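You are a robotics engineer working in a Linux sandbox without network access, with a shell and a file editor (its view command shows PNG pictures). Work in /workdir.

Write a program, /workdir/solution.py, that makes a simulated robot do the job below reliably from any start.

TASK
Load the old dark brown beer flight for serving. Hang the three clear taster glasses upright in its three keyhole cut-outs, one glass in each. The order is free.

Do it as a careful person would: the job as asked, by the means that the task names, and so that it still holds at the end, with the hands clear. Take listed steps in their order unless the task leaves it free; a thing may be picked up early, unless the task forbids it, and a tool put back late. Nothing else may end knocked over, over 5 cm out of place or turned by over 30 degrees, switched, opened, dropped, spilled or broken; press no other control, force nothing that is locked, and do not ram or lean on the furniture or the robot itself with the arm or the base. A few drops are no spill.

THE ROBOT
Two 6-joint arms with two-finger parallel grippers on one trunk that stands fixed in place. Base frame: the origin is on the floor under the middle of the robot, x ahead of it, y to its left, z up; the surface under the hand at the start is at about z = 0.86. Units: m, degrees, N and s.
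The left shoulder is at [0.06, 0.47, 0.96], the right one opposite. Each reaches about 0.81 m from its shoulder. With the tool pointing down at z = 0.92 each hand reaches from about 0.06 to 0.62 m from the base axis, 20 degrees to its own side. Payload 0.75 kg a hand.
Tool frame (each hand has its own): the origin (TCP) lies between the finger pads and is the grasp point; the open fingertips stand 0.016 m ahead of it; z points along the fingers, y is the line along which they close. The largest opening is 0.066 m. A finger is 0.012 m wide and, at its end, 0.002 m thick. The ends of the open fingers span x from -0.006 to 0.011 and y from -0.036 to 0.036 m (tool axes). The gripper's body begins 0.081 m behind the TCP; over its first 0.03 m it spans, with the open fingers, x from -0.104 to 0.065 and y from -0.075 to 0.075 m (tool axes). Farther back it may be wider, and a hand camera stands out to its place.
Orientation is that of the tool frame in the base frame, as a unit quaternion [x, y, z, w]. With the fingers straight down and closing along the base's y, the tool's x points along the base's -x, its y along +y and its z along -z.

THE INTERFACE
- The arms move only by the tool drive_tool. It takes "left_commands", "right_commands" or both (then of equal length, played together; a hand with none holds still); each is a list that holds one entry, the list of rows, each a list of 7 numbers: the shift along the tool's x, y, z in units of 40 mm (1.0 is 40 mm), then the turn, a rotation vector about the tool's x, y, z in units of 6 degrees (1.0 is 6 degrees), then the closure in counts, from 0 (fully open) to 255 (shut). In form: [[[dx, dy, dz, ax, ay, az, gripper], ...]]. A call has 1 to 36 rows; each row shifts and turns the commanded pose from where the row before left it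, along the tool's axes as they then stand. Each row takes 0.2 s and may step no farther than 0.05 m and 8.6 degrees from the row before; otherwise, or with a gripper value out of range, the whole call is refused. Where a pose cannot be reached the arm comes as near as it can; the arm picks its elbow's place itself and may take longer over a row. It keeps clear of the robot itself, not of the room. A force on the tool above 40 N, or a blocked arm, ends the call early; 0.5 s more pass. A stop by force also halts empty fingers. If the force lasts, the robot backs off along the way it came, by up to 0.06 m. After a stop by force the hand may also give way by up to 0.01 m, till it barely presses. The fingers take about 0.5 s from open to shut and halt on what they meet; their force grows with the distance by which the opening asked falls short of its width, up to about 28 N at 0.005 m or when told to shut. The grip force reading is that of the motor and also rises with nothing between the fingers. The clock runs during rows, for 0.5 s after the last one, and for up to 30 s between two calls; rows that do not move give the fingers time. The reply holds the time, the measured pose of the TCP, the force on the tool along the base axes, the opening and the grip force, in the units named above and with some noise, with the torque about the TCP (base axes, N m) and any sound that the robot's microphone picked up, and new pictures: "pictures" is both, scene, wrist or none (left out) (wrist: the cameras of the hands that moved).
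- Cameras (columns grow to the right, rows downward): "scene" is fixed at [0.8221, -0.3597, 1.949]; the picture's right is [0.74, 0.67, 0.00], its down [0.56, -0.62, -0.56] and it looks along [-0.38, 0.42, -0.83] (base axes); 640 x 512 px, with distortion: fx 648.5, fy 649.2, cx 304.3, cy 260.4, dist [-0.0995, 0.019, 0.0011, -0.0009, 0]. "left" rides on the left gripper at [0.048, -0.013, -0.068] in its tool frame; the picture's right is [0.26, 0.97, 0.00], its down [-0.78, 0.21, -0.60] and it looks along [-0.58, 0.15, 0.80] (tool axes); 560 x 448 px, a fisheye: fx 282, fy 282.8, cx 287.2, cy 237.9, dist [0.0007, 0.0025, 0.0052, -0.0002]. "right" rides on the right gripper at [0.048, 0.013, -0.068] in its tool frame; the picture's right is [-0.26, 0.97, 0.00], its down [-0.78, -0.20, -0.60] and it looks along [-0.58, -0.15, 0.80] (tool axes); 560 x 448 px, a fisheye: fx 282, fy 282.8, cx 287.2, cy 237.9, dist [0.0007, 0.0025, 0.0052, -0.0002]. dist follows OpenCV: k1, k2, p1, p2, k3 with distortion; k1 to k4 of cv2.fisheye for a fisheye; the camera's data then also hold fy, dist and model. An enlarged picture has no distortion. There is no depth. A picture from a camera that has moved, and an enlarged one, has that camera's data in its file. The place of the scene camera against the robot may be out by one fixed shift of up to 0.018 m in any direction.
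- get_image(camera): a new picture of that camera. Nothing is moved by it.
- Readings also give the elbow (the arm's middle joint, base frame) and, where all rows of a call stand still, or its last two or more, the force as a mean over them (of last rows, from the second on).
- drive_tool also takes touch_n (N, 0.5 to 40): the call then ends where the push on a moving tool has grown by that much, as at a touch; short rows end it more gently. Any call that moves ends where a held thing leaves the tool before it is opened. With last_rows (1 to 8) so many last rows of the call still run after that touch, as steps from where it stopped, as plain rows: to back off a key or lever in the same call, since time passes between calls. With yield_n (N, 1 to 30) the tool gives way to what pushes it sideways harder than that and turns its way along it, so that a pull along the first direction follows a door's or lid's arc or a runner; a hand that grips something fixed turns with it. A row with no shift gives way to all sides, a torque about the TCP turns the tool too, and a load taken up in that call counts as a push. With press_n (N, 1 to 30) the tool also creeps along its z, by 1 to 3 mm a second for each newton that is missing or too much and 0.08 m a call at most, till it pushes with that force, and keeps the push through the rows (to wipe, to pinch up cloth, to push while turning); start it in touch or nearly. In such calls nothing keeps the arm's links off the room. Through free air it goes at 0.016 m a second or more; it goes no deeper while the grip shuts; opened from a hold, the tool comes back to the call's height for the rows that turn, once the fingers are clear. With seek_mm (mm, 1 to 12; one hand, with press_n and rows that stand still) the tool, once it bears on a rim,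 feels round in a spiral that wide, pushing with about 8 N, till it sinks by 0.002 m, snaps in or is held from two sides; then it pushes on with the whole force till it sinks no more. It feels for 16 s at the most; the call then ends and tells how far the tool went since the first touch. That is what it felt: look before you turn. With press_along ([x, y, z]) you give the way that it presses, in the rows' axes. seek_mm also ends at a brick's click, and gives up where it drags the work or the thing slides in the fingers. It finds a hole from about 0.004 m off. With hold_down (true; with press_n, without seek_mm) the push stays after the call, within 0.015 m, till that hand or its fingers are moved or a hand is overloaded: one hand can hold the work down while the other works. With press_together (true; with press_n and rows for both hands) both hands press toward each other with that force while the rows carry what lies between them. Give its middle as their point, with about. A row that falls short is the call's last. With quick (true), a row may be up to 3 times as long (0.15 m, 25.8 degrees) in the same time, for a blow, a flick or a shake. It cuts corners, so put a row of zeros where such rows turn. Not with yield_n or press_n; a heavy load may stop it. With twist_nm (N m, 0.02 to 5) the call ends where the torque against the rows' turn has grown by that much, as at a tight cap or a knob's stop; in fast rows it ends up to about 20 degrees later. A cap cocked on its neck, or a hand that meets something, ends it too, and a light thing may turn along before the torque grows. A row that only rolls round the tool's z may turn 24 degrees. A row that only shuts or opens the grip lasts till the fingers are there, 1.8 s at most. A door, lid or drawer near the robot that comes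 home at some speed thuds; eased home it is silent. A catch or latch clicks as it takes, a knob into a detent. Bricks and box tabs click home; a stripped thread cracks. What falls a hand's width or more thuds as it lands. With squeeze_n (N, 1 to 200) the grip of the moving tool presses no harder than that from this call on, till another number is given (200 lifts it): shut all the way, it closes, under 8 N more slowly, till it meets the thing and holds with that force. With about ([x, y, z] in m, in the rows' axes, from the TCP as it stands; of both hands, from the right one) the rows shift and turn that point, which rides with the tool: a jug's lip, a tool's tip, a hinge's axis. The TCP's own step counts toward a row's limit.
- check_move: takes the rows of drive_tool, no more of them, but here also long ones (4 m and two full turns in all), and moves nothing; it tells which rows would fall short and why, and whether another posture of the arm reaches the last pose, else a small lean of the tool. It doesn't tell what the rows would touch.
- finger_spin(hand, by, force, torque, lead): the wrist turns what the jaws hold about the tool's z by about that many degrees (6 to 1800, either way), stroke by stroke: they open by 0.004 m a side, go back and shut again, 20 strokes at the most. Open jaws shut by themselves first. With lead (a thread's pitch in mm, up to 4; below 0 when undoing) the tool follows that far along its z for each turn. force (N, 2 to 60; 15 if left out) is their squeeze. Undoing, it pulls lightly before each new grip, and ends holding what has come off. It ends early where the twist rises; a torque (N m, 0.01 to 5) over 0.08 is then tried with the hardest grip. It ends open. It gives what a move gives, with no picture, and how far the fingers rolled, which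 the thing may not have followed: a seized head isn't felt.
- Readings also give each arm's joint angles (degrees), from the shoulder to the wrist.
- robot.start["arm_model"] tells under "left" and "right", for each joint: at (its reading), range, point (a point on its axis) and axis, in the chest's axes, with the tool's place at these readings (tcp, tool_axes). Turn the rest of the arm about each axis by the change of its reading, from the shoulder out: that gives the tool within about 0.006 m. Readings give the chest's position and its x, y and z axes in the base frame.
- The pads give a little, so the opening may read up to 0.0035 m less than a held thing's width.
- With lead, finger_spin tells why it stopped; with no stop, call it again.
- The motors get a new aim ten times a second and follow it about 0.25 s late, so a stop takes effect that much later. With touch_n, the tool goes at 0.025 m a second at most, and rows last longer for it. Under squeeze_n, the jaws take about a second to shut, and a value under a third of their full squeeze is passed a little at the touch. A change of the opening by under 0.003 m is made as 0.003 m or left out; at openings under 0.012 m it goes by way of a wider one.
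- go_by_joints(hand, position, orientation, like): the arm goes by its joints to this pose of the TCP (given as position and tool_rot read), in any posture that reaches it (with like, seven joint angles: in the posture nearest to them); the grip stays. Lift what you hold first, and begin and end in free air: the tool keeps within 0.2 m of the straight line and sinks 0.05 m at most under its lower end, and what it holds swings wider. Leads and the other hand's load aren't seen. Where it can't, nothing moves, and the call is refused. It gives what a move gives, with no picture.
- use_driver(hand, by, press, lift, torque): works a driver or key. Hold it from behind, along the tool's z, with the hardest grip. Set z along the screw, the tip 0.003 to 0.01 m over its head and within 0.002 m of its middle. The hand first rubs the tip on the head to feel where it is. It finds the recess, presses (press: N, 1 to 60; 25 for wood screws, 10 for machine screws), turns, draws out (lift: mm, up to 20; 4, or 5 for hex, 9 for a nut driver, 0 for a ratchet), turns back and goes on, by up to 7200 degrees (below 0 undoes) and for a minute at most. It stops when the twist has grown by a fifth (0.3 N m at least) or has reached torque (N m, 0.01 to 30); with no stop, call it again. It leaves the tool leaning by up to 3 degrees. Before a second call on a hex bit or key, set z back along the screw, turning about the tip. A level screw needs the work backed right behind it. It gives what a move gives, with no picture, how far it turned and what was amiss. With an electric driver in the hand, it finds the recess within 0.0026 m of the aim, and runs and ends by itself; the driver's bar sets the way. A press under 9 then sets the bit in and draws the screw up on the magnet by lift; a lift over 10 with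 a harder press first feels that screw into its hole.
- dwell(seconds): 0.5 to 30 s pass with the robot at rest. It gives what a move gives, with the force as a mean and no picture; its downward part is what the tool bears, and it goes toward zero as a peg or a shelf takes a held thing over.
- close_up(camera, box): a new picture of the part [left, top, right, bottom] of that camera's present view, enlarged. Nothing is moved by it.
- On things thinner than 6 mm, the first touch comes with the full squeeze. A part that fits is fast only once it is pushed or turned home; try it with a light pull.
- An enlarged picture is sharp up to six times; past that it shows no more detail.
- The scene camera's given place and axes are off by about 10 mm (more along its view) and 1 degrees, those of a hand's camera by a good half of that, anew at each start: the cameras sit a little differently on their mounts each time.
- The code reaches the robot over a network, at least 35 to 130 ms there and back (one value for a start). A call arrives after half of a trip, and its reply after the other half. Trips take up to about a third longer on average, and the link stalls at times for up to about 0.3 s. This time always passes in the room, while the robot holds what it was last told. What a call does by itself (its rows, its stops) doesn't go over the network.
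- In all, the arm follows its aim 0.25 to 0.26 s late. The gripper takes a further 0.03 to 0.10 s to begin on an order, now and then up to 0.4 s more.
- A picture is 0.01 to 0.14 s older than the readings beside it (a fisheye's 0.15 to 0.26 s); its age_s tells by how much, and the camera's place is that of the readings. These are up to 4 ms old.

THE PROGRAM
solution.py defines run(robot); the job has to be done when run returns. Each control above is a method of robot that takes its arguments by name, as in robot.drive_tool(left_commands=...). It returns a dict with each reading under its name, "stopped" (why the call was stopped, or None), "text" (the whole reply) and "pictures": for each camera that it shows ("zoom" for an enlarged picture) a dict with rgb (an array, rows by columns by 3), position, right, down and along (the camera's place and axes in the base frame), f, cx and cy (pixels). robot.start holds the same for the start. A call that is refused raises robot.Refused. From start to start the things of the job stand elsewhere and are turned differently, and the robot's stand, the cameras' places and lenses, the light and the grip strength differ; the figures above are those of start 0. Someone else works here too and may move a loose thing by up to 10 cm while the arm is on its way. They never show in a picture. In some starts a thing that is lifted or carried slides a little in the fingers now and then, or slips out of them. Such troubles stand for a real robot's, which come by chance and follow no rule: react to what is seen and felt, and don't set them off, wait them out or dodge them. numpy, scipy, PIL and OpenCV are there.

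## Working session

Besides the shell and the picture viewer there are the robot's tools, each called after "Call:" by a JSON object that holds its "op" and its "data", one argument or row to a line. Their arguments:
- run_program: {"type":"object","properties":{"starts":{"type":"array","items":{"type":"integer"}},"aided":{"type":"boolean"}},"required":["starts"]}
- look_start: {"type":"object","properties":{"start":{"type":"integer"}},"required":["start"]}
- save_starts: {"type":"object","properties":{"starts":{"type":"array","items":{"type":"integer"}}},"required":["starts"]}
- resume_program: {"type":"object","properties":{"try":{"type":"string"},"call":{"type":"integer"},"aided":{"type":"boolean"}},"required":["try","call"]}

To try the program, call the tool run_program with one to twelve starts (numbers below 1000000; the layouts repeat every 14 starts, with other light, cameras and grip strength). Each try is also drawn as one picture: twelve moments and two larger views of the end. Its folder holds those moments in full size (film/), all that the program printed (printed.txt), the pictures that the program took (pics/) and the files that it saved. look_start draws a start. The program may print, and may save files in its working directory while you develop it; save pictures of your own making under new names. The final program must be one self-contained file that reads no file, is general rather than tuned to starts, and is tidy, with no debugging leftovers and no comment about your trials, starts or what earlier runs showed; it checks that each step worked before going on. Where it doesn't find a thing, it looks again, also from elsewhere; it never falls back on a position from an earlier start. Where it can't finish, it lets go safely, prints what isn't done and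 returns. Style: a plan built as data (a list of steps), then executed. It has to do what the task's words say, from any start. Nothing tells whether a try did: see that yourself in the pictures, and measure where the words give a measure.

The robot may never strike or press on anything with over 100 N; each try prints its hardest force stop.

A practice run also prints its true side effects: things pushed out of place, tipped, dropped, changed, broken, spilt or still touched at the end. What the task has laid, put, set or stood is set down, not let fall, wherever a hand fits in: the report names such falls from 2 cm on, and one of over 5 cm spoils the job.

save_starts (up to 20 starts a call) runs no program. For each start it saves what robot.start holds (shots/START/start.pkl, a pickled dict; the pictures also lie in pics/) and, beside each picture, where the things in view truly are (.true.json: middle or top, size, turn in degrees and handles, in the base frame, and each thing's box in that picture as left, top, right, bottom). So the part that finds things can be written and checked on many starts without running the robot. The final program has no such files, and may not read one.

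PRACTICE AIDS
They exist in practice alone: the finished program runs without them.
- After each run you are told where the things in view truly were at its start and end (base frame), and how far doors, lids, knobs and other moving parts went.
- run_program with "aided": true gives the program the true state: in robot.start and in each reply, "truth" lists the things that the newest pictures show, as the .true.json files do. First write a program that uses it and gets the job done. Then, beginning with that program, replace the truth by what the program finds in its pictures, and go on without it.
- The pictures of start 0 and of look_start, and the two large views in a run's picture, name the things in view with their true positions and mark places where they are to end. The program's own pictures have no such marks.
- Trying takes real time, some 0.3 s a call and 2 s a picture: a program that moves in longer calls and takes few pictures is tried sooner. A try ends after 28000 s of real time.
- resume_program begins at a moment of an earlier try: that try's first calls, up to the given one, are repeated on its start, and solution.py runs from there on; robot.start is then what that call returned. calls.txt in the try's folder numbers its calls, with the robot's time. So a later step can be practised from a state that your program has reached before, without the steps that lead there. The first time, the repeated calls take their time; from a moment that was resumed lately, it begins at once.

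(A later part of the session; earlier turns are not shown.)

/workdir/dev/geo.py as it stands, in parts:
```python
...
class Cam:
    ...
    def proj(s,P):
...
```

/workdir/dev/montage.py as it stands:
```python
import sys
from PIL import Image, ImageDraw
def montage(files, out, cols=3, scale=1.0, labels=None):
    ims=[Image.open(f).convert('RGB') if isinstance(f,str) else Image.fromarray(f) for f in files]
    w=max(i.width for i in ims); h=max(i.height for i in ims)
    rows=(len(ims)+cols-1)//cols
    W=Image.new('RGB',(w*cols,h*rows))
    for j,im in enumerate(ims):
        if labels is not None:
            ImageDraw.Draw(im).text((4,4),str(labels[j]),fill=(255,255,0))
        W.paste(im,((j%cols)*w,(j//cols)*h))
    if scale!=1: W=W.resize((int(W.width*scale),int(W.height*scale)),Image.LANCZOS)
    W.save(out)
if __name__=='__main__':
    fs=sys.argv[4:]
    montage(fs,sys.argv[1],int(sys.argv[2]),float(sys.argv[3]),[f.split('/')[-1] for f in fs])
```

View /tmp/rect.png

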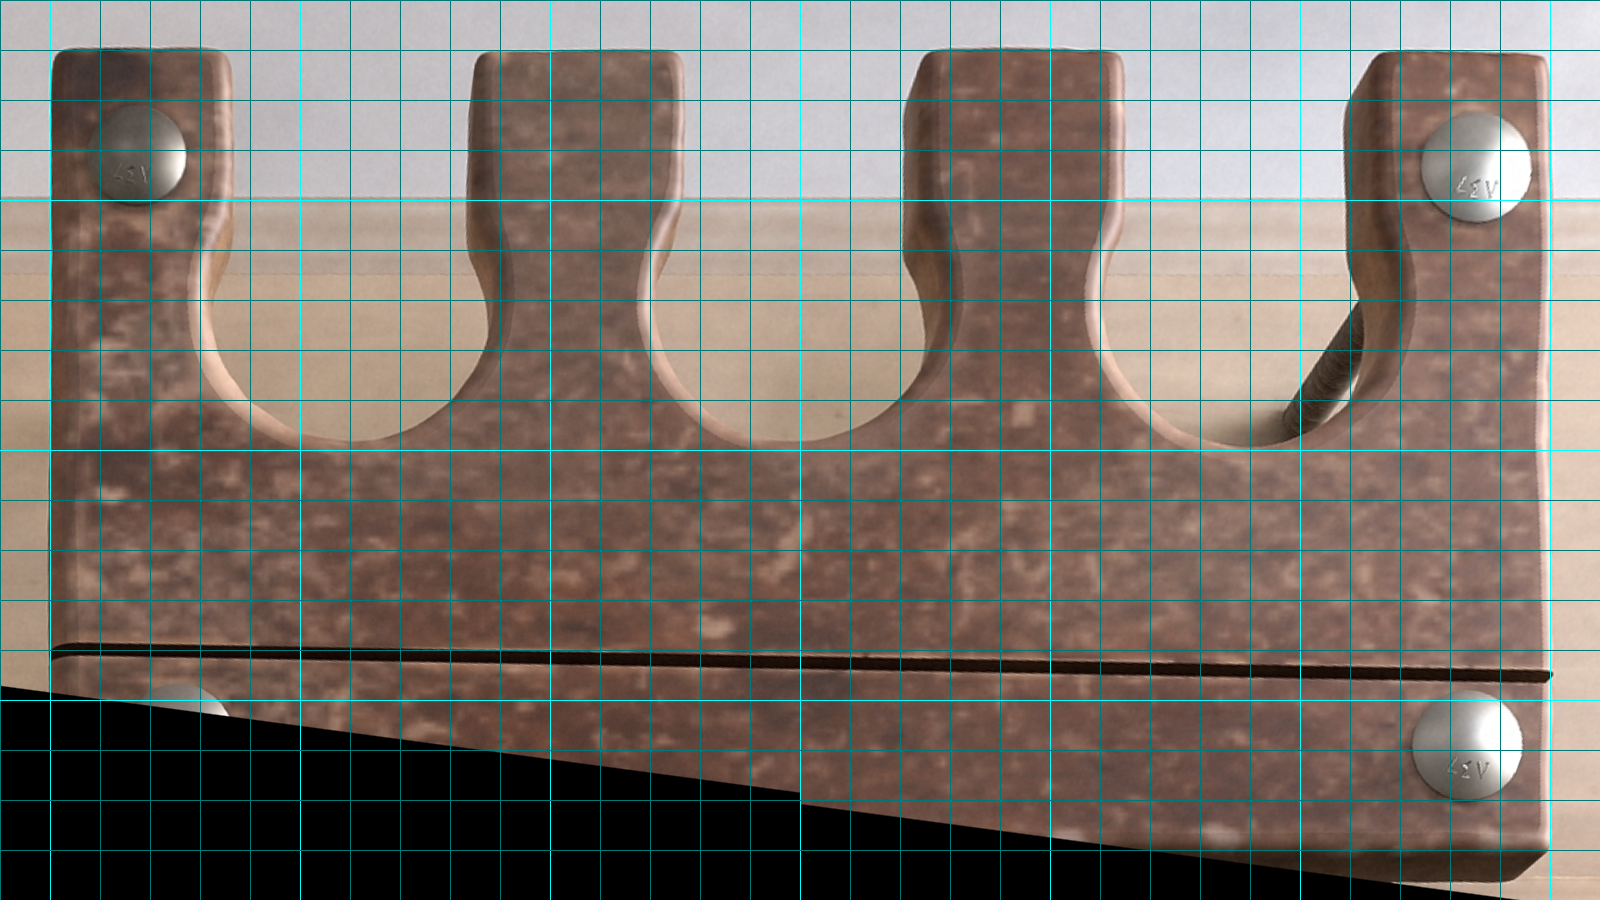

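View /tmp/gl.png

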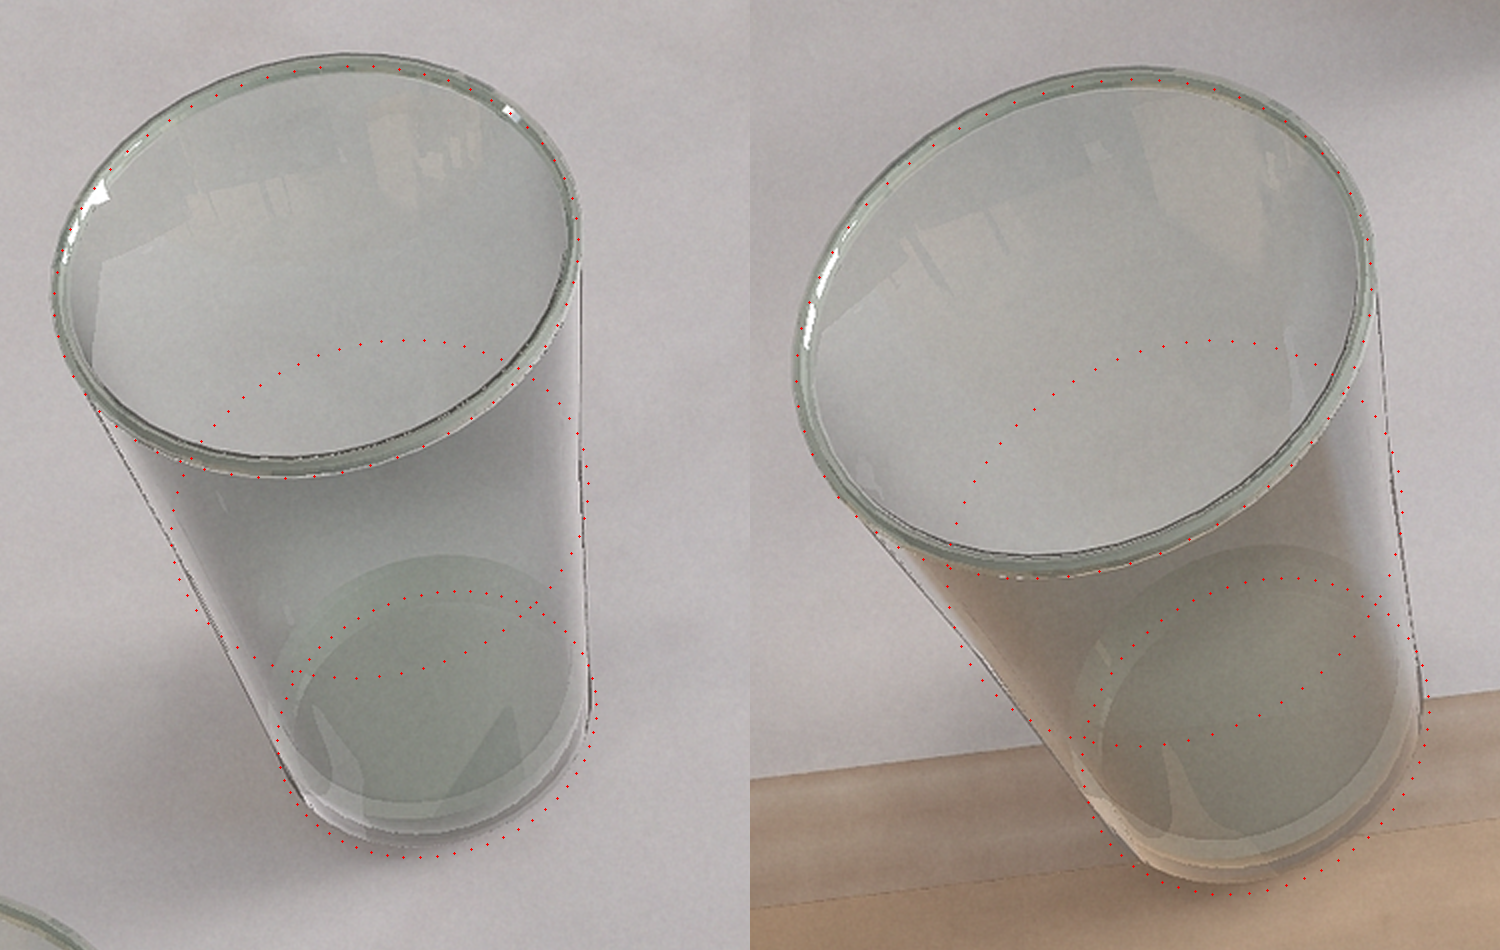

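```bash
cd /workdir; cat > dev/lib.py <<'EOF'
import numpy as np, pickle
from scipy.spatial.transform import Rotation as Rot
from geo import *
np.set_printoptions(precision=4,suppress=True,linewidth=200)
def toolR(az,pitch,roll=0.0):
    a,t=np.radians([az,pitch])
    z=np.array([np.cos(t)*np.cos(a),np.cos(t)*np.sin(a),-np.sin(t)]); y=np.array([-np.sin(a),np.cos(a),0])
    return np.stack([np.cross(y,z),y,z],1)@Rot.from_rotvec([0,0,np.radians(roll)]).as_matrix()
class Kin:
    def __init__(s,start,side):
        m=start['arm_model'][side]; idx=[0,1,3,4,5,6]
        c=np.array([0,0,0.96])
        s.q0=np.array(m['at'])[idx]; s.pt=np.array(m['point'])[idx]+c
        s.ax=np.array(m['axis'])[idx]; s.ax/=np.linalg.norm(s.ax,axis=1,keepdims=True)
        s.rng=np.array(m['range'])[idx]; s.tcp=np.array(m['tcp'])+c
        u,_,v=np.linalg.svd(np.array(m['tool_axes']).T); s.R0=u@v
        s.sh=s.pt[1]
    def fk(s,q,jac=False):
        R=np.eye(3); t=np.zeros(3); P=[];A=[]
        for i in range(6):
            P.append(R@s.pt[i]+t); A.append(R@s.ax[i])
            Ri=Rot.from_rotvec(s.ax[i]*np.radians(q[i]-s.q0[i])).as_matrix()
            t=t+R@(s.pt[i]-Ri@s.pt[i]); R=R@Ri
        p=R@s.tcp+t
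        if jac:
            P=np.array(P);A=np.array(A)
            return p,R@s.R0,np.vstack([np.cross(A,p-P).T,A.T])
        return p,R@s.R0
    def ik(s,p,R,q):
        q=np.array(q,float)
        for _ in range(40):
            p1,R1,J=s.fk(q,True)
            e=np.r_[p-p1,0.2*Rot.from_matrix(R@R1.T).as_rotvec()]; J[3:]*=0.2
            if np.linalg.norm(e)<2e-5: break
            d=np.degrees(J.T@np.linalg.solve(J@J.T+1e-5*np.eye(6),e))
            q+=d*min(1,20/np.abs(d).max())
        return q,np.linalg.norm(e)
class Bot:
    def __init__(s,robot):
        s.r=robot; s.last=robot.start; s.log=[('start',None,robot.start)]
        try: s.kin={a:Kin(robot.start,a) for a in('left','right')}
        except KeyError:
            st=pickle.load(open('/workdir/shots/0/start.pkl','rb')); s.kin={a:Kin(st,a) for a in('left','right')}
        s.cmd={a:s.pose(a) for a in('left','right')}; s.grip={'left':0,'right':0}
    def pose(s,a,r=None):
        r=r or s.last
        return np.array(r[a+'_position']),Rot.from_quat(r[a+'_tool_rot']).as_matrix()
    def q(s,a): return np.array(s.last[a+'_joint angles'])[[0,1,3,4,5,6]]
    def note(s,tag,r):
        if 'left_position' in r: s.last=r
        s.log.append((tag,{a:(p.copy(),R.copy()) for a,(p,R) in s.cmd.items()},r)); return r
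    def path(s,a,poses,tag='',grip=None,**kw):
        if grip is not None: s.grip[a]=grip
        p,R=s.cmd[a]; rows=[]; after=[]
        for p1,R1 in poses:
            rows.append([*map(float,R.T@(p1-p)/0.04),*map(float,np.degrees(Rot.from_matrix(R.T@R1).as_rotvec())/6),s.grip[a]]); p,R=p1,R1; after.append((p,R))
        pics=kw.pop('pictures',None)
        for i in range(0,len(rows),36):
            k=dict(kw)
            if pics and i+36>=len(rows): k['pictures']=pics
            r=s.r.drive_tool(**{a+'_commands':[rows[i:i+36]]},**k)
            s.cmd[a]=after[min(i+36,len(rows))-1]
            s.note(tag,r)
            if r['stopped']:
                print('STOP',tag,r['stopped']); s.cmd[a]=s.pose(a); break
        return r
    def line(s,a,p1,R1=None,step=0.02,turn=5,still=0,**kw):
        p,R=s.cmd[a]; R1=R if R1 is None else R1; p1=np.array(p1,float)
        w=Rot.from_matrix(R.T@R1).as_rotvec()
        n=int(max(1,np.ceil(np.linalg.norm(p1-p)/step),np.ceil(np.degrees(np.linalg.norm(w))/turn)))
        poses=[(p+(p1-p)*t,R@Rot.from_rotvec(w*t).as_matrix()) for t in np.arange(1,n+1)/n]
        return s.path(a,poses+[poses[-1]]*still,**kw)
    def joints(s,a,q1,step=0.03,turn=6,still=0,**kw):
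        k=s.kin[a]; q0,_=k.ik(*s.cmd[a],s.q(a))
        for n in range(1,200):
            poses=[k.fk(q0+(q1-q0)*t) for t in np.arange(n+1)/n]
            if all(np.linalg.norm(b[0]-c[0])<step and np.degrees(Rot.from_matrix(b[1].T@c[1]).magnitude())<turn for b,c in zip(poses,poses[1:])): break
        return s.path(a,poses[1:]+[poses[-1]]*still,**kw)
    def az(s,a,p):
        d=np.array(p[:2])-s.kin[a].sh[:2]; return np.degrees(np.arctan2(d[1],d[0]))
    def show(s,a,tag=''):
        p,R=s.pose(a); pc,Rc=s.cmd[a]
        qc,_=s.kin[a].ik(pc,Rc,s.q(a))
        print(f"{tag:10s} t={s.last['time']} p={p} err mm={np.round((p-pc)*1000,1)} rot={np.round(np.degrees(Rot.from_matrix(Rc.T@R).as_rotvec()),1)} q={s.q(a)} lag={np.round(qc-s.q(a),2)} F={s.last[a+'_ft_force']} w={s.last[a+'_width']} ff={s.last[a+'_finger_force']}")
    def pic(s,cam,tag=''):
        return s.note(tag,s.r.get_image(camera=cam))
    def zoom(s,P,half,tag=''):
        c=Cam(s.log[0][2]['pictures']['scene']) if 'scene' in s.log[0][2].get('pictures',{}) else s.scene
        u,v=c.proj(P); h=half*c.f[0]/np.linalg.norm(np.array(P)-c.p)
        box=[max(0,u-h*1.25),max(0,v-h),min(640,u+h*1.25),min(512,v+h)]
        return s.note(tag,s.r.close_up(camera='scene',box=[int(b) for b in box]))
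    def save(s): pickle.dump(s.log,open('log.pkl','wb'))
def glasses(r): return [(t['centre'],t['tilt'],t['foot_top_z']) for t in r.get('truth',[]) if 'glass' in t['name']]
EOF
cat > solution.py <<'EOF'
import sys; sys.path.insert(0,'/workdir/dev')
from lib import *
def run(robot):
    b=Bot(robot)
    try: main(b,robot)
    finally: b.save()
def main(b,robot):
    a='left'; k=b.kin[a]; PITCH=30
    G=np.array(min([g[0] for g in glasses(robot.start)],key=lambda g:-g[1])); H=np.array([t['top'] for t in robot.start['truth'] if 'second key' in t['name']][0])
    az=b.az(a,G); R=toolR(az,PITCH); d=np.array([np.cos(np.radians(az)),np.sin(np.radians(az)),0])
    def P(back,z): return np.array([G[0],G[1],z])-d*back
    def go(p,R,tag,n=2,**kw):
        off=getattr(b,'off',np.zeros(3))
        b.line(a,p+off,R,tag=tag,still=1,**kw); b.show(a,tag)
        for i in range(n):
            e=p-b.pose(a)[0]
            if np.linalg.norm(e)<0.001: break
            b.line(a,b.cmd[a][0]+e,tag=tag,still=1); b.show(a,tag)
        b.off=b.cmd[a][0]-p
    q,e=k.ik(P(0.08,1.05),R,[b.q(a)[0],-20,130,0,-20,0]); print(q,e)
    b.joints(a,q,tag='hover',still=2); b.show(a,'hover'); b.pic('left','hover')
    go(P(0.07,0.94),R,'pre'); b.pic('left','pre'); b.zoom(P(0.07,0.94),0.12,'pre')
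    go(P(0.045,0.92),R,'pre2'); b.pic('left','pre2'); b.zoom(P(0.02,0.93),0.07,'pre2')
    go(P(0.0,0.92),R,'in',step=0.008); b.pic('left','in'); r=b.zoom(P(0.02,0.93),0.07,'in'); print(glasses(r))
    go(P(0.0,0.942),R,'up',step=0.008); b.pic('left','up'); r=b.zoom(P(0.02,0.93),0.07,'up'); print(glasses(r))
    b.line(a,b.cmd[a][0],grip=255,still=3,squeeze_n=15,tag='shut'); b.show(a,'shut'); b.pic('left','shut');  r=b.zoom(P(0.02,0.93),0.07,'shut'); print(glasses(r))
    go(P(0.0,1.065),R,'lift',n=0); r=b.pic('left','lift'); print(glasses(r))
    az=b.az(a,H); R=toolR(az,PITCH); d=np.array([np.cos(np.radians(az)),np.sin(np.radians(az)),0]); G=H
    q,e=k.ik(P(0.06,1.065),R,b.q(a)); print(q,e)
    b.joints(a,q,tag='carry',still=2); b.show(a,'carry'); r=b.pic('left','carry'); print(glasses(r))
    go(P(0,1.065),R,'over'); r=b.pic('left','over'); print(glasses(r)); r=b.zoom(P(0.0,1.0),0.09,'over'); print(glasses(r))
    g=np.array(max(glasses(r),key=lambda g:g[0][2])[0]); off=g-b.pose(a)[0]; print('glass-tcp',off)
    for z in (1.02,0.99,0.975,0.965,0.958):
        go(np.array([H[0],H[1],z])-off,R,'down',step=0.008); r=b.pic('left','down'); print(glasses(r), 'glass-tcp')
    r=b.zoom(P(0.0,0.98),0.07,'seat'); print(glasses(r))
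    b.line(a,b.cmd[a][0],grip=0,still=3,tag='open'); b.show(a,'open'); r=b.pic('left','open'); print(glasses(r))
    b.line(a,b.cmd[a][0]-d*0.07+[0,0,0.005],step=0.008,tag='back'); b.show(a,'back'); r=b.pic('left','back'); print(glasses(r));r=b.zoom(P(0.0,0.98),0.07,'back')
EOF
```

```text
(no output)
```

Call:
{"op": "run_program", "data": {
  "starts": [8],
  "aided": true
}}

```text
start 8: the program ran to its end; ended at 48 s after 54 calls; force stops 0; side effects: old flight is still touched; picture: runs/003_start8/film.png
truly, at the start (base frame, m): taster glass middle [0.364, 0.184, 0.913], turned -37.0 degrees; old beer flight first keyhole top [0.602, 0.19, 0.906], turned -90.0 degrees; taster glass middle [0.338, 0.076, 0.913], turned 121.0 degrees; old beer flight second keyhole top [0.602, 0.1, 0.906], turned -90.0 degrees; taster glass middle [0.382, -0.083, 0.913], turned 75.0 degrees; old beer flight third keyhole top [0.601, 0.01, 0.906], turned -90.0 degrees; small-headed carriage bolt middle [0.575, -0.033, 0.917], turned -90.0 degrees; grimy carriage bolt middle [0.577, 0.235, 0.917], turned -90.0 degrees; old beer flight middle [0.633, 0.1, 0.959], turned -90.0 degrees; top tool drawer middle [0.452, 0.069, 0.713], slid to 0.0 (shut 0.0, open 0.36); grimy carriage bolt middle [0.691, -0.025, 0.917], turned -90.0 degrees
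truly, at the end (base frame, m): taster glass middle [0.338, 0.076, 0.913], turned 121.0 degrees; old beer flight first keyhole top [0.603, 0.194, 0.906], turned -91.0 degrees; taster glass middle [0.6, 0.103, 0.962], turned -31.0 degrees; old beer flight second keyhole top [0.6, 0.104, 0.906], turned -91.0 degrees; taster glass middle [0.382, -0.083, 0.913], turned 75.0 degrees; old beer flight third keyhole top [0.598, 0.014, 0.906], turned -91.0 degrees; old beer flight middle [0.632, 0.104, 0.959], turned -91.0 degrees; grimy carriage bolt middle [0.579, 0.239, 0.917], turned -91.0 degrees; grimy carriage bolt middle [0.694, 0.235, 0.917], turned -91.0 degrees; small-headed carriage bolt middle [0.571, -0.028, 0.917], turned -91.0 degrees; grimy carriage bolt middle [0.688, -0.022, 0.917], turned -91.0 degrees; first toolbox latch middle [0.806, 0.162, 0.958], turned to -0.0 degrees (shut 0.0, open 80.0); top tool drawer middle [0.452, 0.069, 0.713], slid to 0.0 (shut 0.0, open 0.36); second toolbox latch middle [0.806, -0.072, 0.958], turned to -0.0 degrees (shut 0.0, open 80.0); toolbox handle middle [0.902, 0.045, 1.021], turned to -0.0 degrees (shut 0.0, open 90.0); toolbox lid middle [0.914, 0.045, 0.988], turned to -0.0 degrees (shut 0.0, open 100.0)
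truly, parts that move: top tool drawer slides from 0 (shut) to 360 (open) mm: 0 at the start, 0 to 0 on the way, 0 at the end; first toolbox latch turns from 0 (shut) to 80 (open) degrees: -0 at the start, -0 to -0 on the way, -0 at the end; second toolbox latch turns from 0 (shut) to 80 (open) degrees: -0 at the start, -0 to -0 on the way, -0 at the end; toolbox handle turns from 0 (shut) to 90 (open) degrees: -0 at the start, -0 to -0 on the way, -0 at the end; toolbox lid turns from 0 (shut) to 100 (open) degrees: -0 at the start, -0 to -0 on the way, -0 at the end
.03  0.15  0.41 -0.41 -0.52 -0.02] F=[0.6, -1.9, 6.9] w=0.0601 ff=15.0
[([0.603, 0.1, 0.974], 4, [0.918, 1.03]), ([0.338, 0.076, 0.913], 0, [0.86, 0.965]), ([0.382, -0.083, 0.913], 0, [0.86, 0.965])] glass-tcp
down       t=37.6 p=[0.6044 0.096  0.9927] err mm=[-0.2 -1.7  5. ] rot=[ 0.2 -0.2 -0.4] q=[34.5 30.4 78.4  0.2 11.   0.2] lag=[-0.13  0.21  0.51 -0.44 -0.47  0.01] F=[0.3, -0.1, 7.0] w=0.0601 ff=14.9
down       t=38.7 p=[0.6039 0.096  0.9902] err mm=[-1.  -3.4  3.3] rot=[ 0.2 -0.2 -0.3] q=[34.5 30.5 78.7  0.7 10.8 -0.4] lag=[-0.32  0.02  0.51 -0.05 -0.49 -0.36] F=[1.7, -3.1, 5.0] w=0.0601 ff=14.7
down       t=39.7 p=[0.6039 0.0961 0.9897] err mm=[-1.8 -5.   1.1] rot=[ 0.5  0.  -0.2] q=[34.4 30.5 78.7  1.7 10.8 -1.4] lag=[-0.44 -0.15  0.46 -0.03 -0.27 -0.48] F=[-2.3, -0.7, 2.6] w=0.0601 ff=14.1
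[([0.602, 0.099, 0.963], 4, [0.907, 1.018]), ([0.338, 0.076, 0.913], 0, [0.86, 0.965]), ([0.382, -0.083, 0.913], 0, [0.86, 0.965])] glass-tcp
down       t=41.0 p=[0.604  0.0958 0.9892] err mm=[-1.7 -5.3  7.6] rot=[ 0.5 -0.4 -0.3] q=[34.4 30.6 79.   2.5 10.1 -2.1] lag=[-0.44  0.24  0.75 -0.64 -0.64  0.03] F=[0.3, -2.2, 7.0] w=0.0601 ff=15.1
down       t=42.0 p=[0.604  0.0956 0.9887] err mm=[-2.4 -7.4 11.4] rot=[ 0.6 -1.  -0.2] q=[34.3 30.5 79.5  4.1  9.  -3.9] lag=[-0.57  0.56  0.75 -0.76 -0.25  0.25] F=[2.2, -4.9, 8.5] w=0.0601 ff=14.7
down       t=43.1 p=[0.6038 0.0954 0.9886] err mm=[-3.3 -9.7 15.1] rot=[ 0.8 -1.6 -0.2] q=[34.3 30.5 79.8  5.9  8.2 -5.8] lag=[-0.82  0.73  0.93 -0.75 -0.08  0.23] F=[2.7, -5.6, 9.9] w=0.0601 ff=14.8
[([0.603, 0.099, 0.962], 5, [0.905, 1.018]), ([0.338, 0.076, 0.913], 0, [0.86, 0.965]), ([0.382, -0.083, 0.913], 0, [0.86, 0.965])] glass-tcp
[([0.603, 0.099, 0.962], 5, [0.905, 1.018]), ([0.338, 0.076, 0.913], 0, [0.86, 0.965]), ([0.382, -0.083, 0.913], 0, [0.86, 0.965])]
open       t=45.0 p=[0.6053 0.0982 0.9824] err mm=[-1.8 -6.9  8.9] rot=[ 0.8 -0.9 -0.2] q=[33.9 30.9 80.   8.6  8.2 -8.5] lag=[-0.42  0.33  0.73 -3.44 -0.08  2.92] F=[0.3, -2.3, 4.9] w=0.0659 ff=0.1
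[([0.603, 0.099, 0.962], 5, [0.905, 1.018]), ([0.338, 0.076, 0.913], 0, [0.86, 0.965]), ([0.382, -0.083, 0.913], 0, [0.86, 0.965])]
back       t=47.6 p=[0.5518 0.1405 0.9774] err mm=[ 2.5 -4.1 -1.1] rot=[-0.2 -0.   0.5] q=[ 33.7  19.6  99.4  16.3   1.  -17.1] lag=[ -0.37  -0.84   1.05  28.77   0.2  -28.51] F=[12.4, -5.1, 2.5] w=0.0659 ff=0.1
[([0.338, 0.076, 0.913], 0, [0.86, 0.965]), ([0.6, 0.103, 0.962], 5, [0.905, 1.018]), ([0.382, -0.083, 0.913], 0, [0.86, 0.965])]
```

```bash
cd /workdir; sed -e 's/, (\[0.338, 0.076, 0.913\], 0, \[0.86, 0.965\])//; s/, (\[0.382, -0.083, 0.913\], 0, \[0.86, 0.965\])//' runs/003_start8/printed.txt | cut -c1-230 | head -48; ls runs/003_start8/pics/*.png | wc -l; python3 dev/montage.py /tmp/m.png 4 0.85 $(ls runs/003_start8/pics/*_left.png | tail -n +2 | sed -n '1,10p;13p;17p');  python3 dev/montage.py /tmp/m2.png 3 1 $(ls runs/003_start8/pics/*_zoom.png | sed -n '1p;3p;5,8p')
```

```text
[ 43.2395 -34.6352 142.2347   0.0369  12.4462  -0.0944] 5.7973555863896184e-06
hover      t=3.6 p=[0.3068 0.2383 1.0493] err mm=[ 1.1 -0.5 -0.7] rot=[-0.2  0.3 -0.5] q=[ 43.5 -34.2 141.9  -2.1  12.7   2.7] lag=[-0.26 -0.44  0.33  2.13 -0.25 -2.78] F=[9.3, -6.5, 3.3] w=0.0659 ff=0.2
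pre        t=5.9 p=[0.3141 0.2311 0.9453] err mm=[ 1.1 -0.9  5.3] rot=[-0.2 -0.8 -0.2] q=[ 43.4 -16.4 154.1   1.1 -18.4  -0.9] lag=[-0.16  0.66  0.21 -1.12 -0.12  0.86] F=[1.3, 1.4, 8.5] w=0.0659 ff=0.0
pre        t=6.9 p=[0.313  0.2318 0.9396] err mm=[ 1.1 -1.   4.9] rot=[-0.1 -0.8 -0. ] q=[ 43.4 -15.3 154.8   0.8 -20.2  -0.7] lag=[-0.12  0.55  0.19 -0.72  0.01  0.59] F=[1.2, 0.6, 6.1] w=0.0659 ff=0.0
pre2       t=8.4 p=[0.3282 0.2177 0.9161] err mm=[-1.9  2.   1.4] rot=[-0.4  0.1 -0.1] q=[ 43.7  -6.1 152.    1.6 -25.8  -1.2] lag=[-0.42  0.8  -0.41 -1.55 -0.44  1.11] F=[-7.6, 7.1, 4.4] w=0.0659 ff=0.0
pre2       t=9.5 p=[0.3313 0.2134 0.9199] err mm=[-1.9  0.6  1.3] rot=[-0.1 -0.1 -0.1] q=[ 43.7  -6.1 150.9   1.3 -25.   -0.9] lag=[-0.42  0.55 -0.34 -1.24  0.04  0.81] F=[-7.1, 5.9, 0.0] w=0.0659 ff=0.0
pre2       t=10.5 p=[0.3321 0.2135 0.9198] err mm=[-1.  -0.8  1.1] rot=[-0.1 -0.1  0. ] q=[ 43.4  -6.1 150.8   0.7 -24.8  -0.6] lag=[-0.4   0.35 -0.04 -1.22 -0.16  0.89] F=[-6.0, 3.7, -0.5] w=0.0659 ff=0.1
in         t=13.0 p=[0.3641 0.1839 0.9211] err mm=[-1.8  0.5  2.4] rot=[-0.1 -0.3 -0.1] q=[ 43.3   0.6 142.2   0.5 -23.1  -0.4] lag=[-0.26  0.66 -0.35 -0.96  0.04  0.66] F=[-8.3, 8.0, 0.2] w=0.0659 ff=0.0
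in         t=14.0 p=[0.3642 0.1838 0.9201] err mm=[-1.6  0.3  2.5] rot=[-0.1 -0.1 -0.1] q=[ 43.3   0.8 142.1   0.5 -23.1  -0.4] lag=[-0.26  0.66 -0.17 -0.95 -0.24  0.66] F=[-7.5, 5.8, 3.8] w=0.0659 ff=0.0
[([0.364, 0.184, 0.913], 0, [0.86, 0.965])]
up         t=15.8 p=[0.3636 0.1845 0.9298] err mm=[-2.2  1.  -9.8] rot=[-0.2  1.3 -0.1] q=[ 43.3  -1.6 141.1   0.7 -18.1  -0.5] lag=[-0.26 -1.11 -0.4  -1.28  0.16  0.89] F=[0.7, 0.2, -11.0] w=0.0659 ff=0.1
up         t=16.9 p=[0.3639 0.1843 0.9414] err mm=[ -2.3   1.3 -10.4] rot=[-0.3  1.3 -0.1] q=[ 43.5  -3.7 140.2   1.9 -15.2  -1.6] lag=[-0.44 -1.04 -0.47 -2.52  0.25  2.05] F=[0.5, -0.1, -11.5] w=0.0659 ff=0.0
[([0.364, 0.184, 0.913], 0, [0.86, 0.966])]
shut       t=18.8 p=[0.363  0.1829 0.9424] err mm=[-3.2 -0.1 -9.4] rot=[0.4 1.2 0.1] q=[ 43.3  -3.7 140.2  -1.1 -15.2   1. ] lag=[-0.24 -1.04 -0.47  0.48  0.25 -0.55] F=[1.2, -4.7, -3.0] w=0.0612 ff=13.0
[([0.364, 0.184, 0.913], 1, [0.86, 0.966])]
lift       t=21.3 p=[0.3655 0.1835 1.0621] err mm=[ -0.7   0.5 -12.7] rot=[-0.2  1.5  0. ] q=[ 43.2 -17.8 126.8  -0.5  12.7   0.4] lag=[-0.14 -0.93 -0.92  1.21  0.2  -1.24] F=[2.5, 0.0, -11.1] w=0.0612 ff=12.9
[([0.361, 0.179, 1.034], 2, [0.98, 1.087])]
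[34.3136 14.3132 89.3769  0.0032 16.3544 -0.0576] 9.177584359449457e-06
carry      t=23.9 p=[0.5488 0.1342 1.0627] err mm=[-3.6  0.4 -2.3] rot=[ 0.3  0.4 -0.3] q=[34.5 13.9 90.3  0.3 16.2  0. ] lag=[-0.19  0.41 -0.92 -0.3   0.15 -0.06] F=[-14.1, 9.5, -5.1] w=0.0601 ff=15.0
[([0.547, 0.136, 1.036], 4, [0.98, 1.091])]
over       t=25.8 p=[0.6019 0.0986 1.072 ] err mm=[-2.3 -0.4 -2.8] rot=[ 0.1  0.4 -0.4] q=[34.4 26.3 69.3  0.2 24.9  0.2] lag=[-0.13  0.14 -0.52 -0.11 -0.08 -0.36] F=[-17.4, 11.2, -6.7] w=0.0601 ff=14.4
over       t=26.8 p=[0.6036 0.0987 1.0705] err mm=[-0.7 -1.7  2.7] rot=[ 0.2  0.  -0.3] q=[34.3 26.5 69.6  0.4 24.  -0.1] lag=[-0.18 -0.05  0.52  0.01 -0.52 -0.43] F=[2.4, -2.7, 5.2] w=0.0601 ff=14.7
over       t=28.0 p=[0.6027 0.0997 1.0609] err mm=[ 0.  -2.  -1.4] rot=[ 0.1  0.3 -0.3] q=[34.2 26.5 71.2  0.6 22.6 -0.3] lag=[-0.1  -0.34  0.45 -0.12 -0.36 -0.31] F=[5.9, -3.9, 4.1] w=0.0601 ff=14.8
[([0.6, 0.102, 1.034], 4, [0.978, 1.09])]
[([0.6, 0.102, 1.034], 4, [0.978, 1.09])]
glass-tcp [-0.0027  0.0023 -0.0269]
down       t=29.8 p=[0.605  0.0985 1.0474] err mm=[-0.4 -0.9  3.2] rot=[ 0.1  0.  -0.3] q=[34.2 27.4 72.5  0.6 20.1 -0.3] lag=[-0.05  0.12  0.43 -0.16 -0.5  -0.25] F=[3.3, -2.0, 5.5] w=0.0601 ff=14.9
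[([0.603, 0.101, 1.02], 4, [0.964, 1.076])] glass-tcp
down       t=31.6 p=[0.6054 0.0983 1.0175] err mm=[ 0.  -1.1  3.3] rot=[ 0.2  0.  -0.3] q=[34.2 28.9 75.9  0.8 15.2 -0.5] lag=[-0.05  0.02  0.57 -0.22 -0.54 -0.2 ] F=[3.8, -0.5, 4.6] w=0.0601 ff=14.5
down       t=32.6 p=[0.6051 0.0987 1.0156] err mm=[ 0.4 -0.1  2. ] rot=[-0.   0.1 -0.4] q=[34.2 28.9 76.2  0.5 15.1 -0.3] lag=[ 0.05  0.01  0.41 -0.27 -0.57 -0.01] F=[3.0, -1.8, 4.7] w=0.0601 ff=14.5
down       t=33.7 p=[0.6053 0.0991 1.0151] err mm=[1.  1.3 0.2] rot=[-0.1  0.1 -0.3] q=[34.2 28.9 76.2  0.1 15.   0.1] lag=[ 0.18 -0.02  0.2  -0.3  -0.23  0.07] F=[-0.9, 1.2, 1.5] w=0.0601 ff=14.5
[([0.604, 0.101, 0.988], 4, [0.932, 1.044])] glass-tcp
down       t=35.1 p=[0.6044 0.0978 1.0041] err mm=[ 0.1 -0.   4.2] rot=[-0.1 -0.1 -0.4] q=[34.4 29.5 77.6  0.1 12.9  0.3] lag=[-0.02  0.26  0.31 -0.35 -0.52 -0.08] F=[1.2, -0.4, 5.8] w=0.0601 ff=15.4
down       t=36.2 p=[0.6045 0.0974 1.0013] err mm=[-0.1 -0.3  3.6] rot=[ 0.1 -0.  -0.4] q=[34.4 29.8 77.6  0.2 12.6  0.2] lag=[-0.03  0.15  0.41 -0.41 -0.52 -0.02] F=[0.6, -1.9, 6.9] w=0.0601 ff=15.0
[([0.603, 0.1, 0.974], 4, [0.918, 1.03])] glass-tcp
down       t=37.6 p=[0.6044 0.096  0.9927] err mm=[-0.2 -1.7  5. ] rot=[ 0.2 -0.2 -0.4] q=[34.5 30.4 78.4  0.2 11.   0.2] lag=[-0.13  0.21  0.51 -0.44 -0.47  0.01] F=[0.3, -0.1, 7.0] w=0.0601 ff=14.9
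down       t=38.7 p=[0.6039 0.096  0.9902] err mm=[-1.  -3.4  3.3] rot=[ 0.2 -0.2 -0.3] q=[34.5 30.5 78.7  0.7 10.8 -0.4] lag=[-0.32  0.02  0.51 -0.05 -0.49 -0.36] F=[1.7, -3.1, 5.0] w=0.0601 ff=14.7
down       t=39.7 p=[0.6039 0.0961 0.9897] err mm=[-1.8 -5.   1.1] rot=[ 0.5  0.  -0.2] q=[34.4 30.5 78.7  1.7 10.8 -1.4] lag=[-0.44 -0.15  0.46 -0.03 -0.27 -0.48] F=[-2.3, -0.7, 2.6] w=0.0601 ff=14.1
[([0.602, 0.099, 0.963], 4, [0.907, 1.018])] glass-tcp
down       t=41.0 p=[0.604  0.0958 0.9892] err mm=[-1.7 -5.3  7.6] rot=[ 0.5 -0.4 -0.3] q=[34.4 30.6 79.   2.5 10.1 -2.1] lag=[-0.44  0.24  0.75 -0.64 -0.64  0.03] F=[0.3, -2.2, 7.0] w=0.0601 ff=15.1
down       t=42.0 p=[0.604  0.0956 0.9887] err mm=[-2.4 -7.4 11.4] rot=[ 0.6 -1.  -0.2] q=[34.3 30.5 79.5  4.1  9.  -3.9] lag=[-0.57  0.56  0.75 -0.76 -0.25  0.25] F=[2.2, -4.9, 8.5] w=0.0601 ff=14.7
down       t=43.1 p=[0.6038 0.0954 0.9886] err mm=[-3.3 -9.7 15.1] rot=[ 0.8 -1.6 -0.2] q=[34.3 30.5 79.8  5.9  8.2 -5.8] lag=[-0.82  0.73  0.93 -0.75 -0.08  0.23] F=[2.7, -5.6, 9.9] w=0.0601 ff=14.8
[([0.603, 0.099, 0.962], 5, [0.905, 1.018])] glass-tcp
[([0.603, 0.099, 0.962], 5, [0.905, 1.018])]
open       t=45.0 p=[0.6053 0.0982 0.9824] err mm=[-1.8 -6.9  8.9] rot=[ 0.8 -0.9 -0.2] q=[33.9 30.9 80.   8.6  8.2 -8.5] lag=[-0.42  0.33  0.73 -3.44 -0.08  2.92] F=[0.3, -2.3, 4.9] w=0.0659 ff=0.1
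[([0.603, 0.099, 0.962], 5, [0.905, 1.018])]
back       t=47.6 p=[0.5518 0.1405 0.9774] err mm=[ 2.5 -4.1 -1.1] rot=[-0.2 -0.   0.5] q=[ 33.7  19.6  99.4  16.3   1.  -17.1] lag=[ -0.37  -0.84   1.05  28.77   0.2  -28.51] F=[12.4, -5.1, 2.5] w=0.0659 ff=0.1
[([0.338, 0.076, 0.913], 0, [0.86, 0.965]), ([0.6, 0.103, 0.962], 5, [0.905, 1.018])]
27
```

View /tmp/m.png

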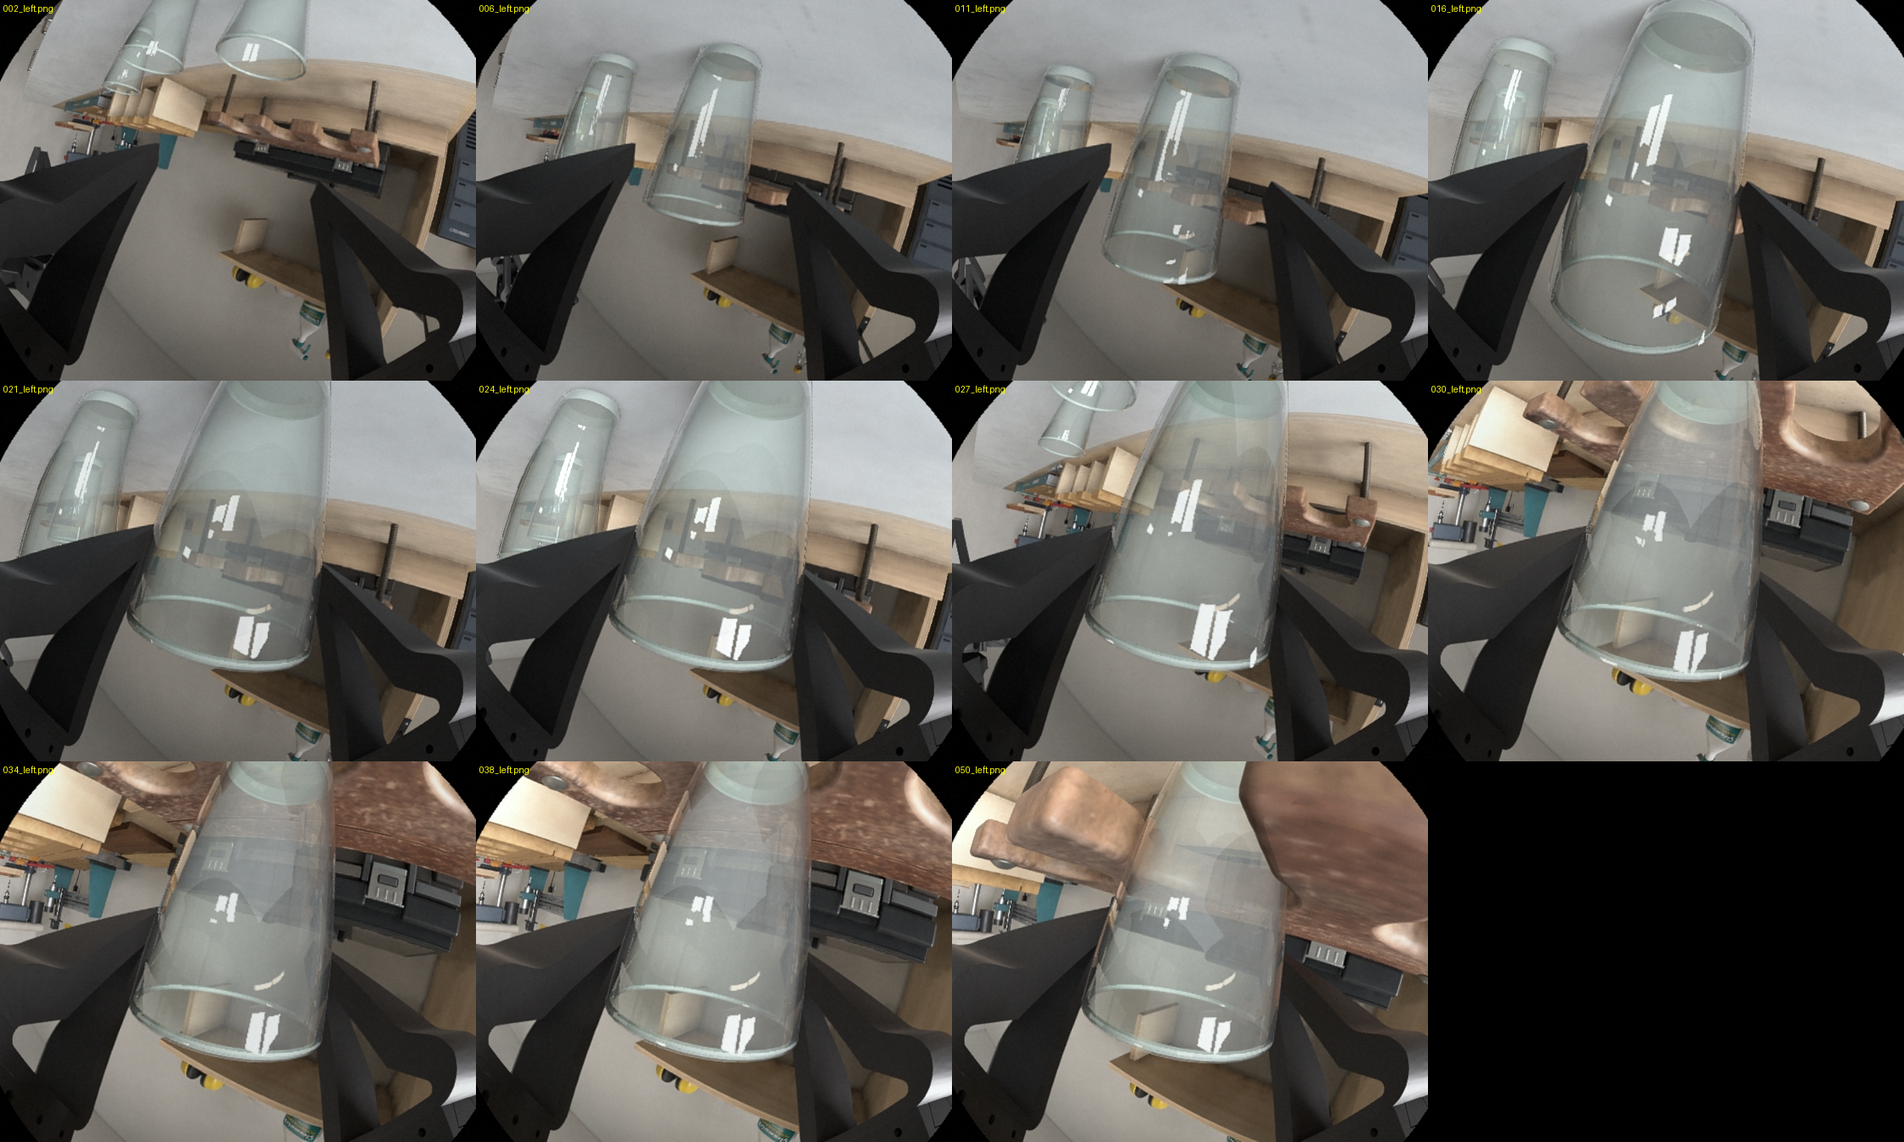

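View /tmp/m2.png

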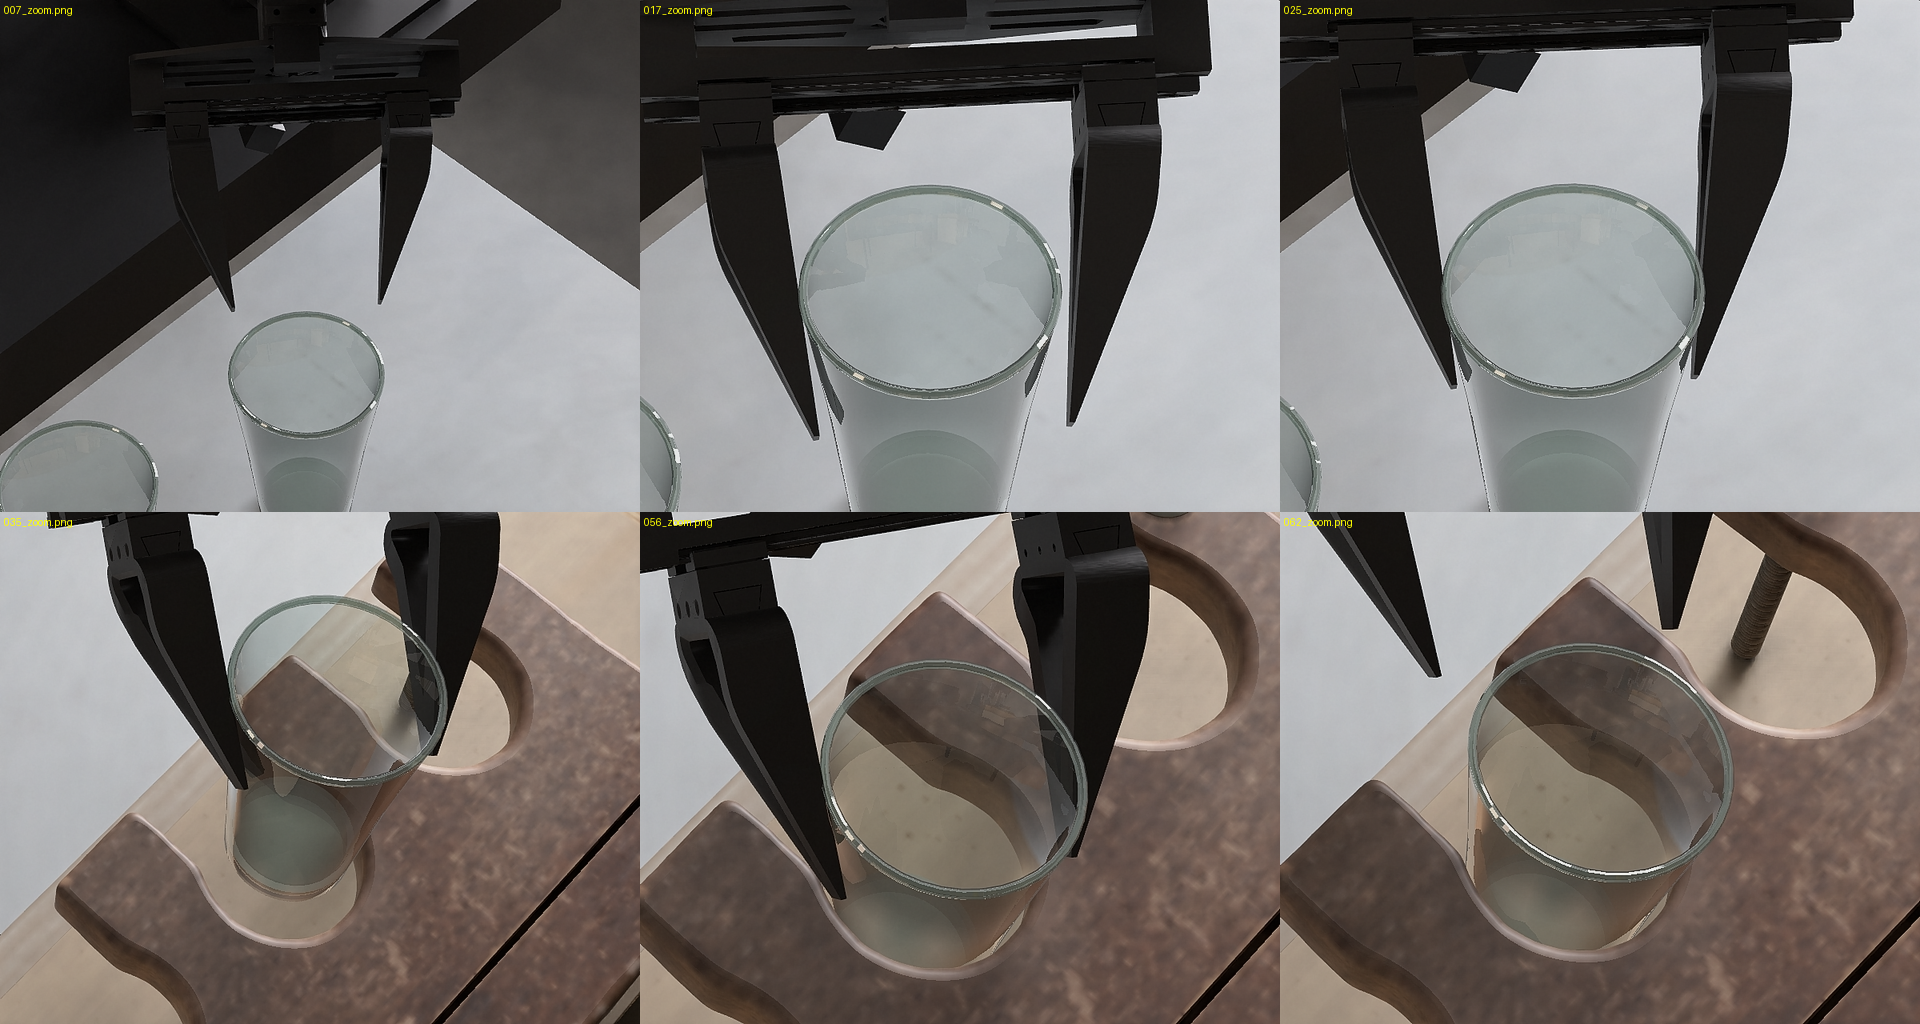

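```bash
cd /workdir; cat > dev/obst.py <<'EOF'
import sys; sys.path.insert(0,'dev')
from geo import *
from montage import montage
FL={0:(.633,.1),1:(.583,.15),2:(.583,.05),3:(.633,.1),4:(.683,.05),5:(.633,.1),6:(.633,.05),7:(.633,.1),8:(.633,.1),9:(.633,.15),10:(.583,.1),11:(.633,.15),12:(.583,.05),13:(.633,.1)}
def cam(i):
    return Cam(pickle.load(open(f'shots/{i}/start.pkl','rb'))['pictures']['scene'])
def box(im,c,lo,hi,col,R=np.eye(3),o=np.zeros(3),k=1):
    P=np.array([[x,y,z] for x in (lo[0],hi[0]) for y in (lo[1],hi[1]) for z in (lo[2],hi[2])])@R.T+o
    uv=(c.proj(P)*k).round().astype(int)
    for a in range(8):
        for b in (1,2,4):
            if not a&b: cv2.line(im,tuple(uv[a]),tuple(uv[a|b]),col,1)
if __name__=='__main__':
    ims=[]
    for i in (0,2,3,4,5,9):
        c=cam(i); im=c.rgb.copy(); o=np.array([*FL[i],0])
        box(im,c,(-0.16,0.27,1.12),(-0.06,0.35,1.16),(255,0,0),o=o)
        box(im,c,(-0.084,-0.651,0.86),(0.078,-0.349,0.985),(0,255,0),o=o)
        box(im,c,(-0.08,-0.15,0.949),(0.08,0.15,0.969),(0,255,255),o=o)
        box(im,c,(-0.383,-1,0.86),(0.15,0.30,0.86),(255,255,0),o=o)
        s=pickle.load(open(f'shots/{i}/start.pkl','rb'))
        for a in ('left','right'):
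            R=Rot.from_quat(s[a+'_tool_rot']).as_matrix(); p=np.array(s[a+'_position'])
            box(im,c,(-0.104,-0.03,-0.125),(-0.045,0.03,-0.065),(255,0,255),R,p)
            box(im,c,(-0.03,-0.075,-0.111),(0.035,0.075,-0.081),(255,128,0),R,p)
        ims.append(im)
    montage(ims,'/tmp/m.png',3)
EOF
python3 dev/obst.py
```

```text
(no output)
```

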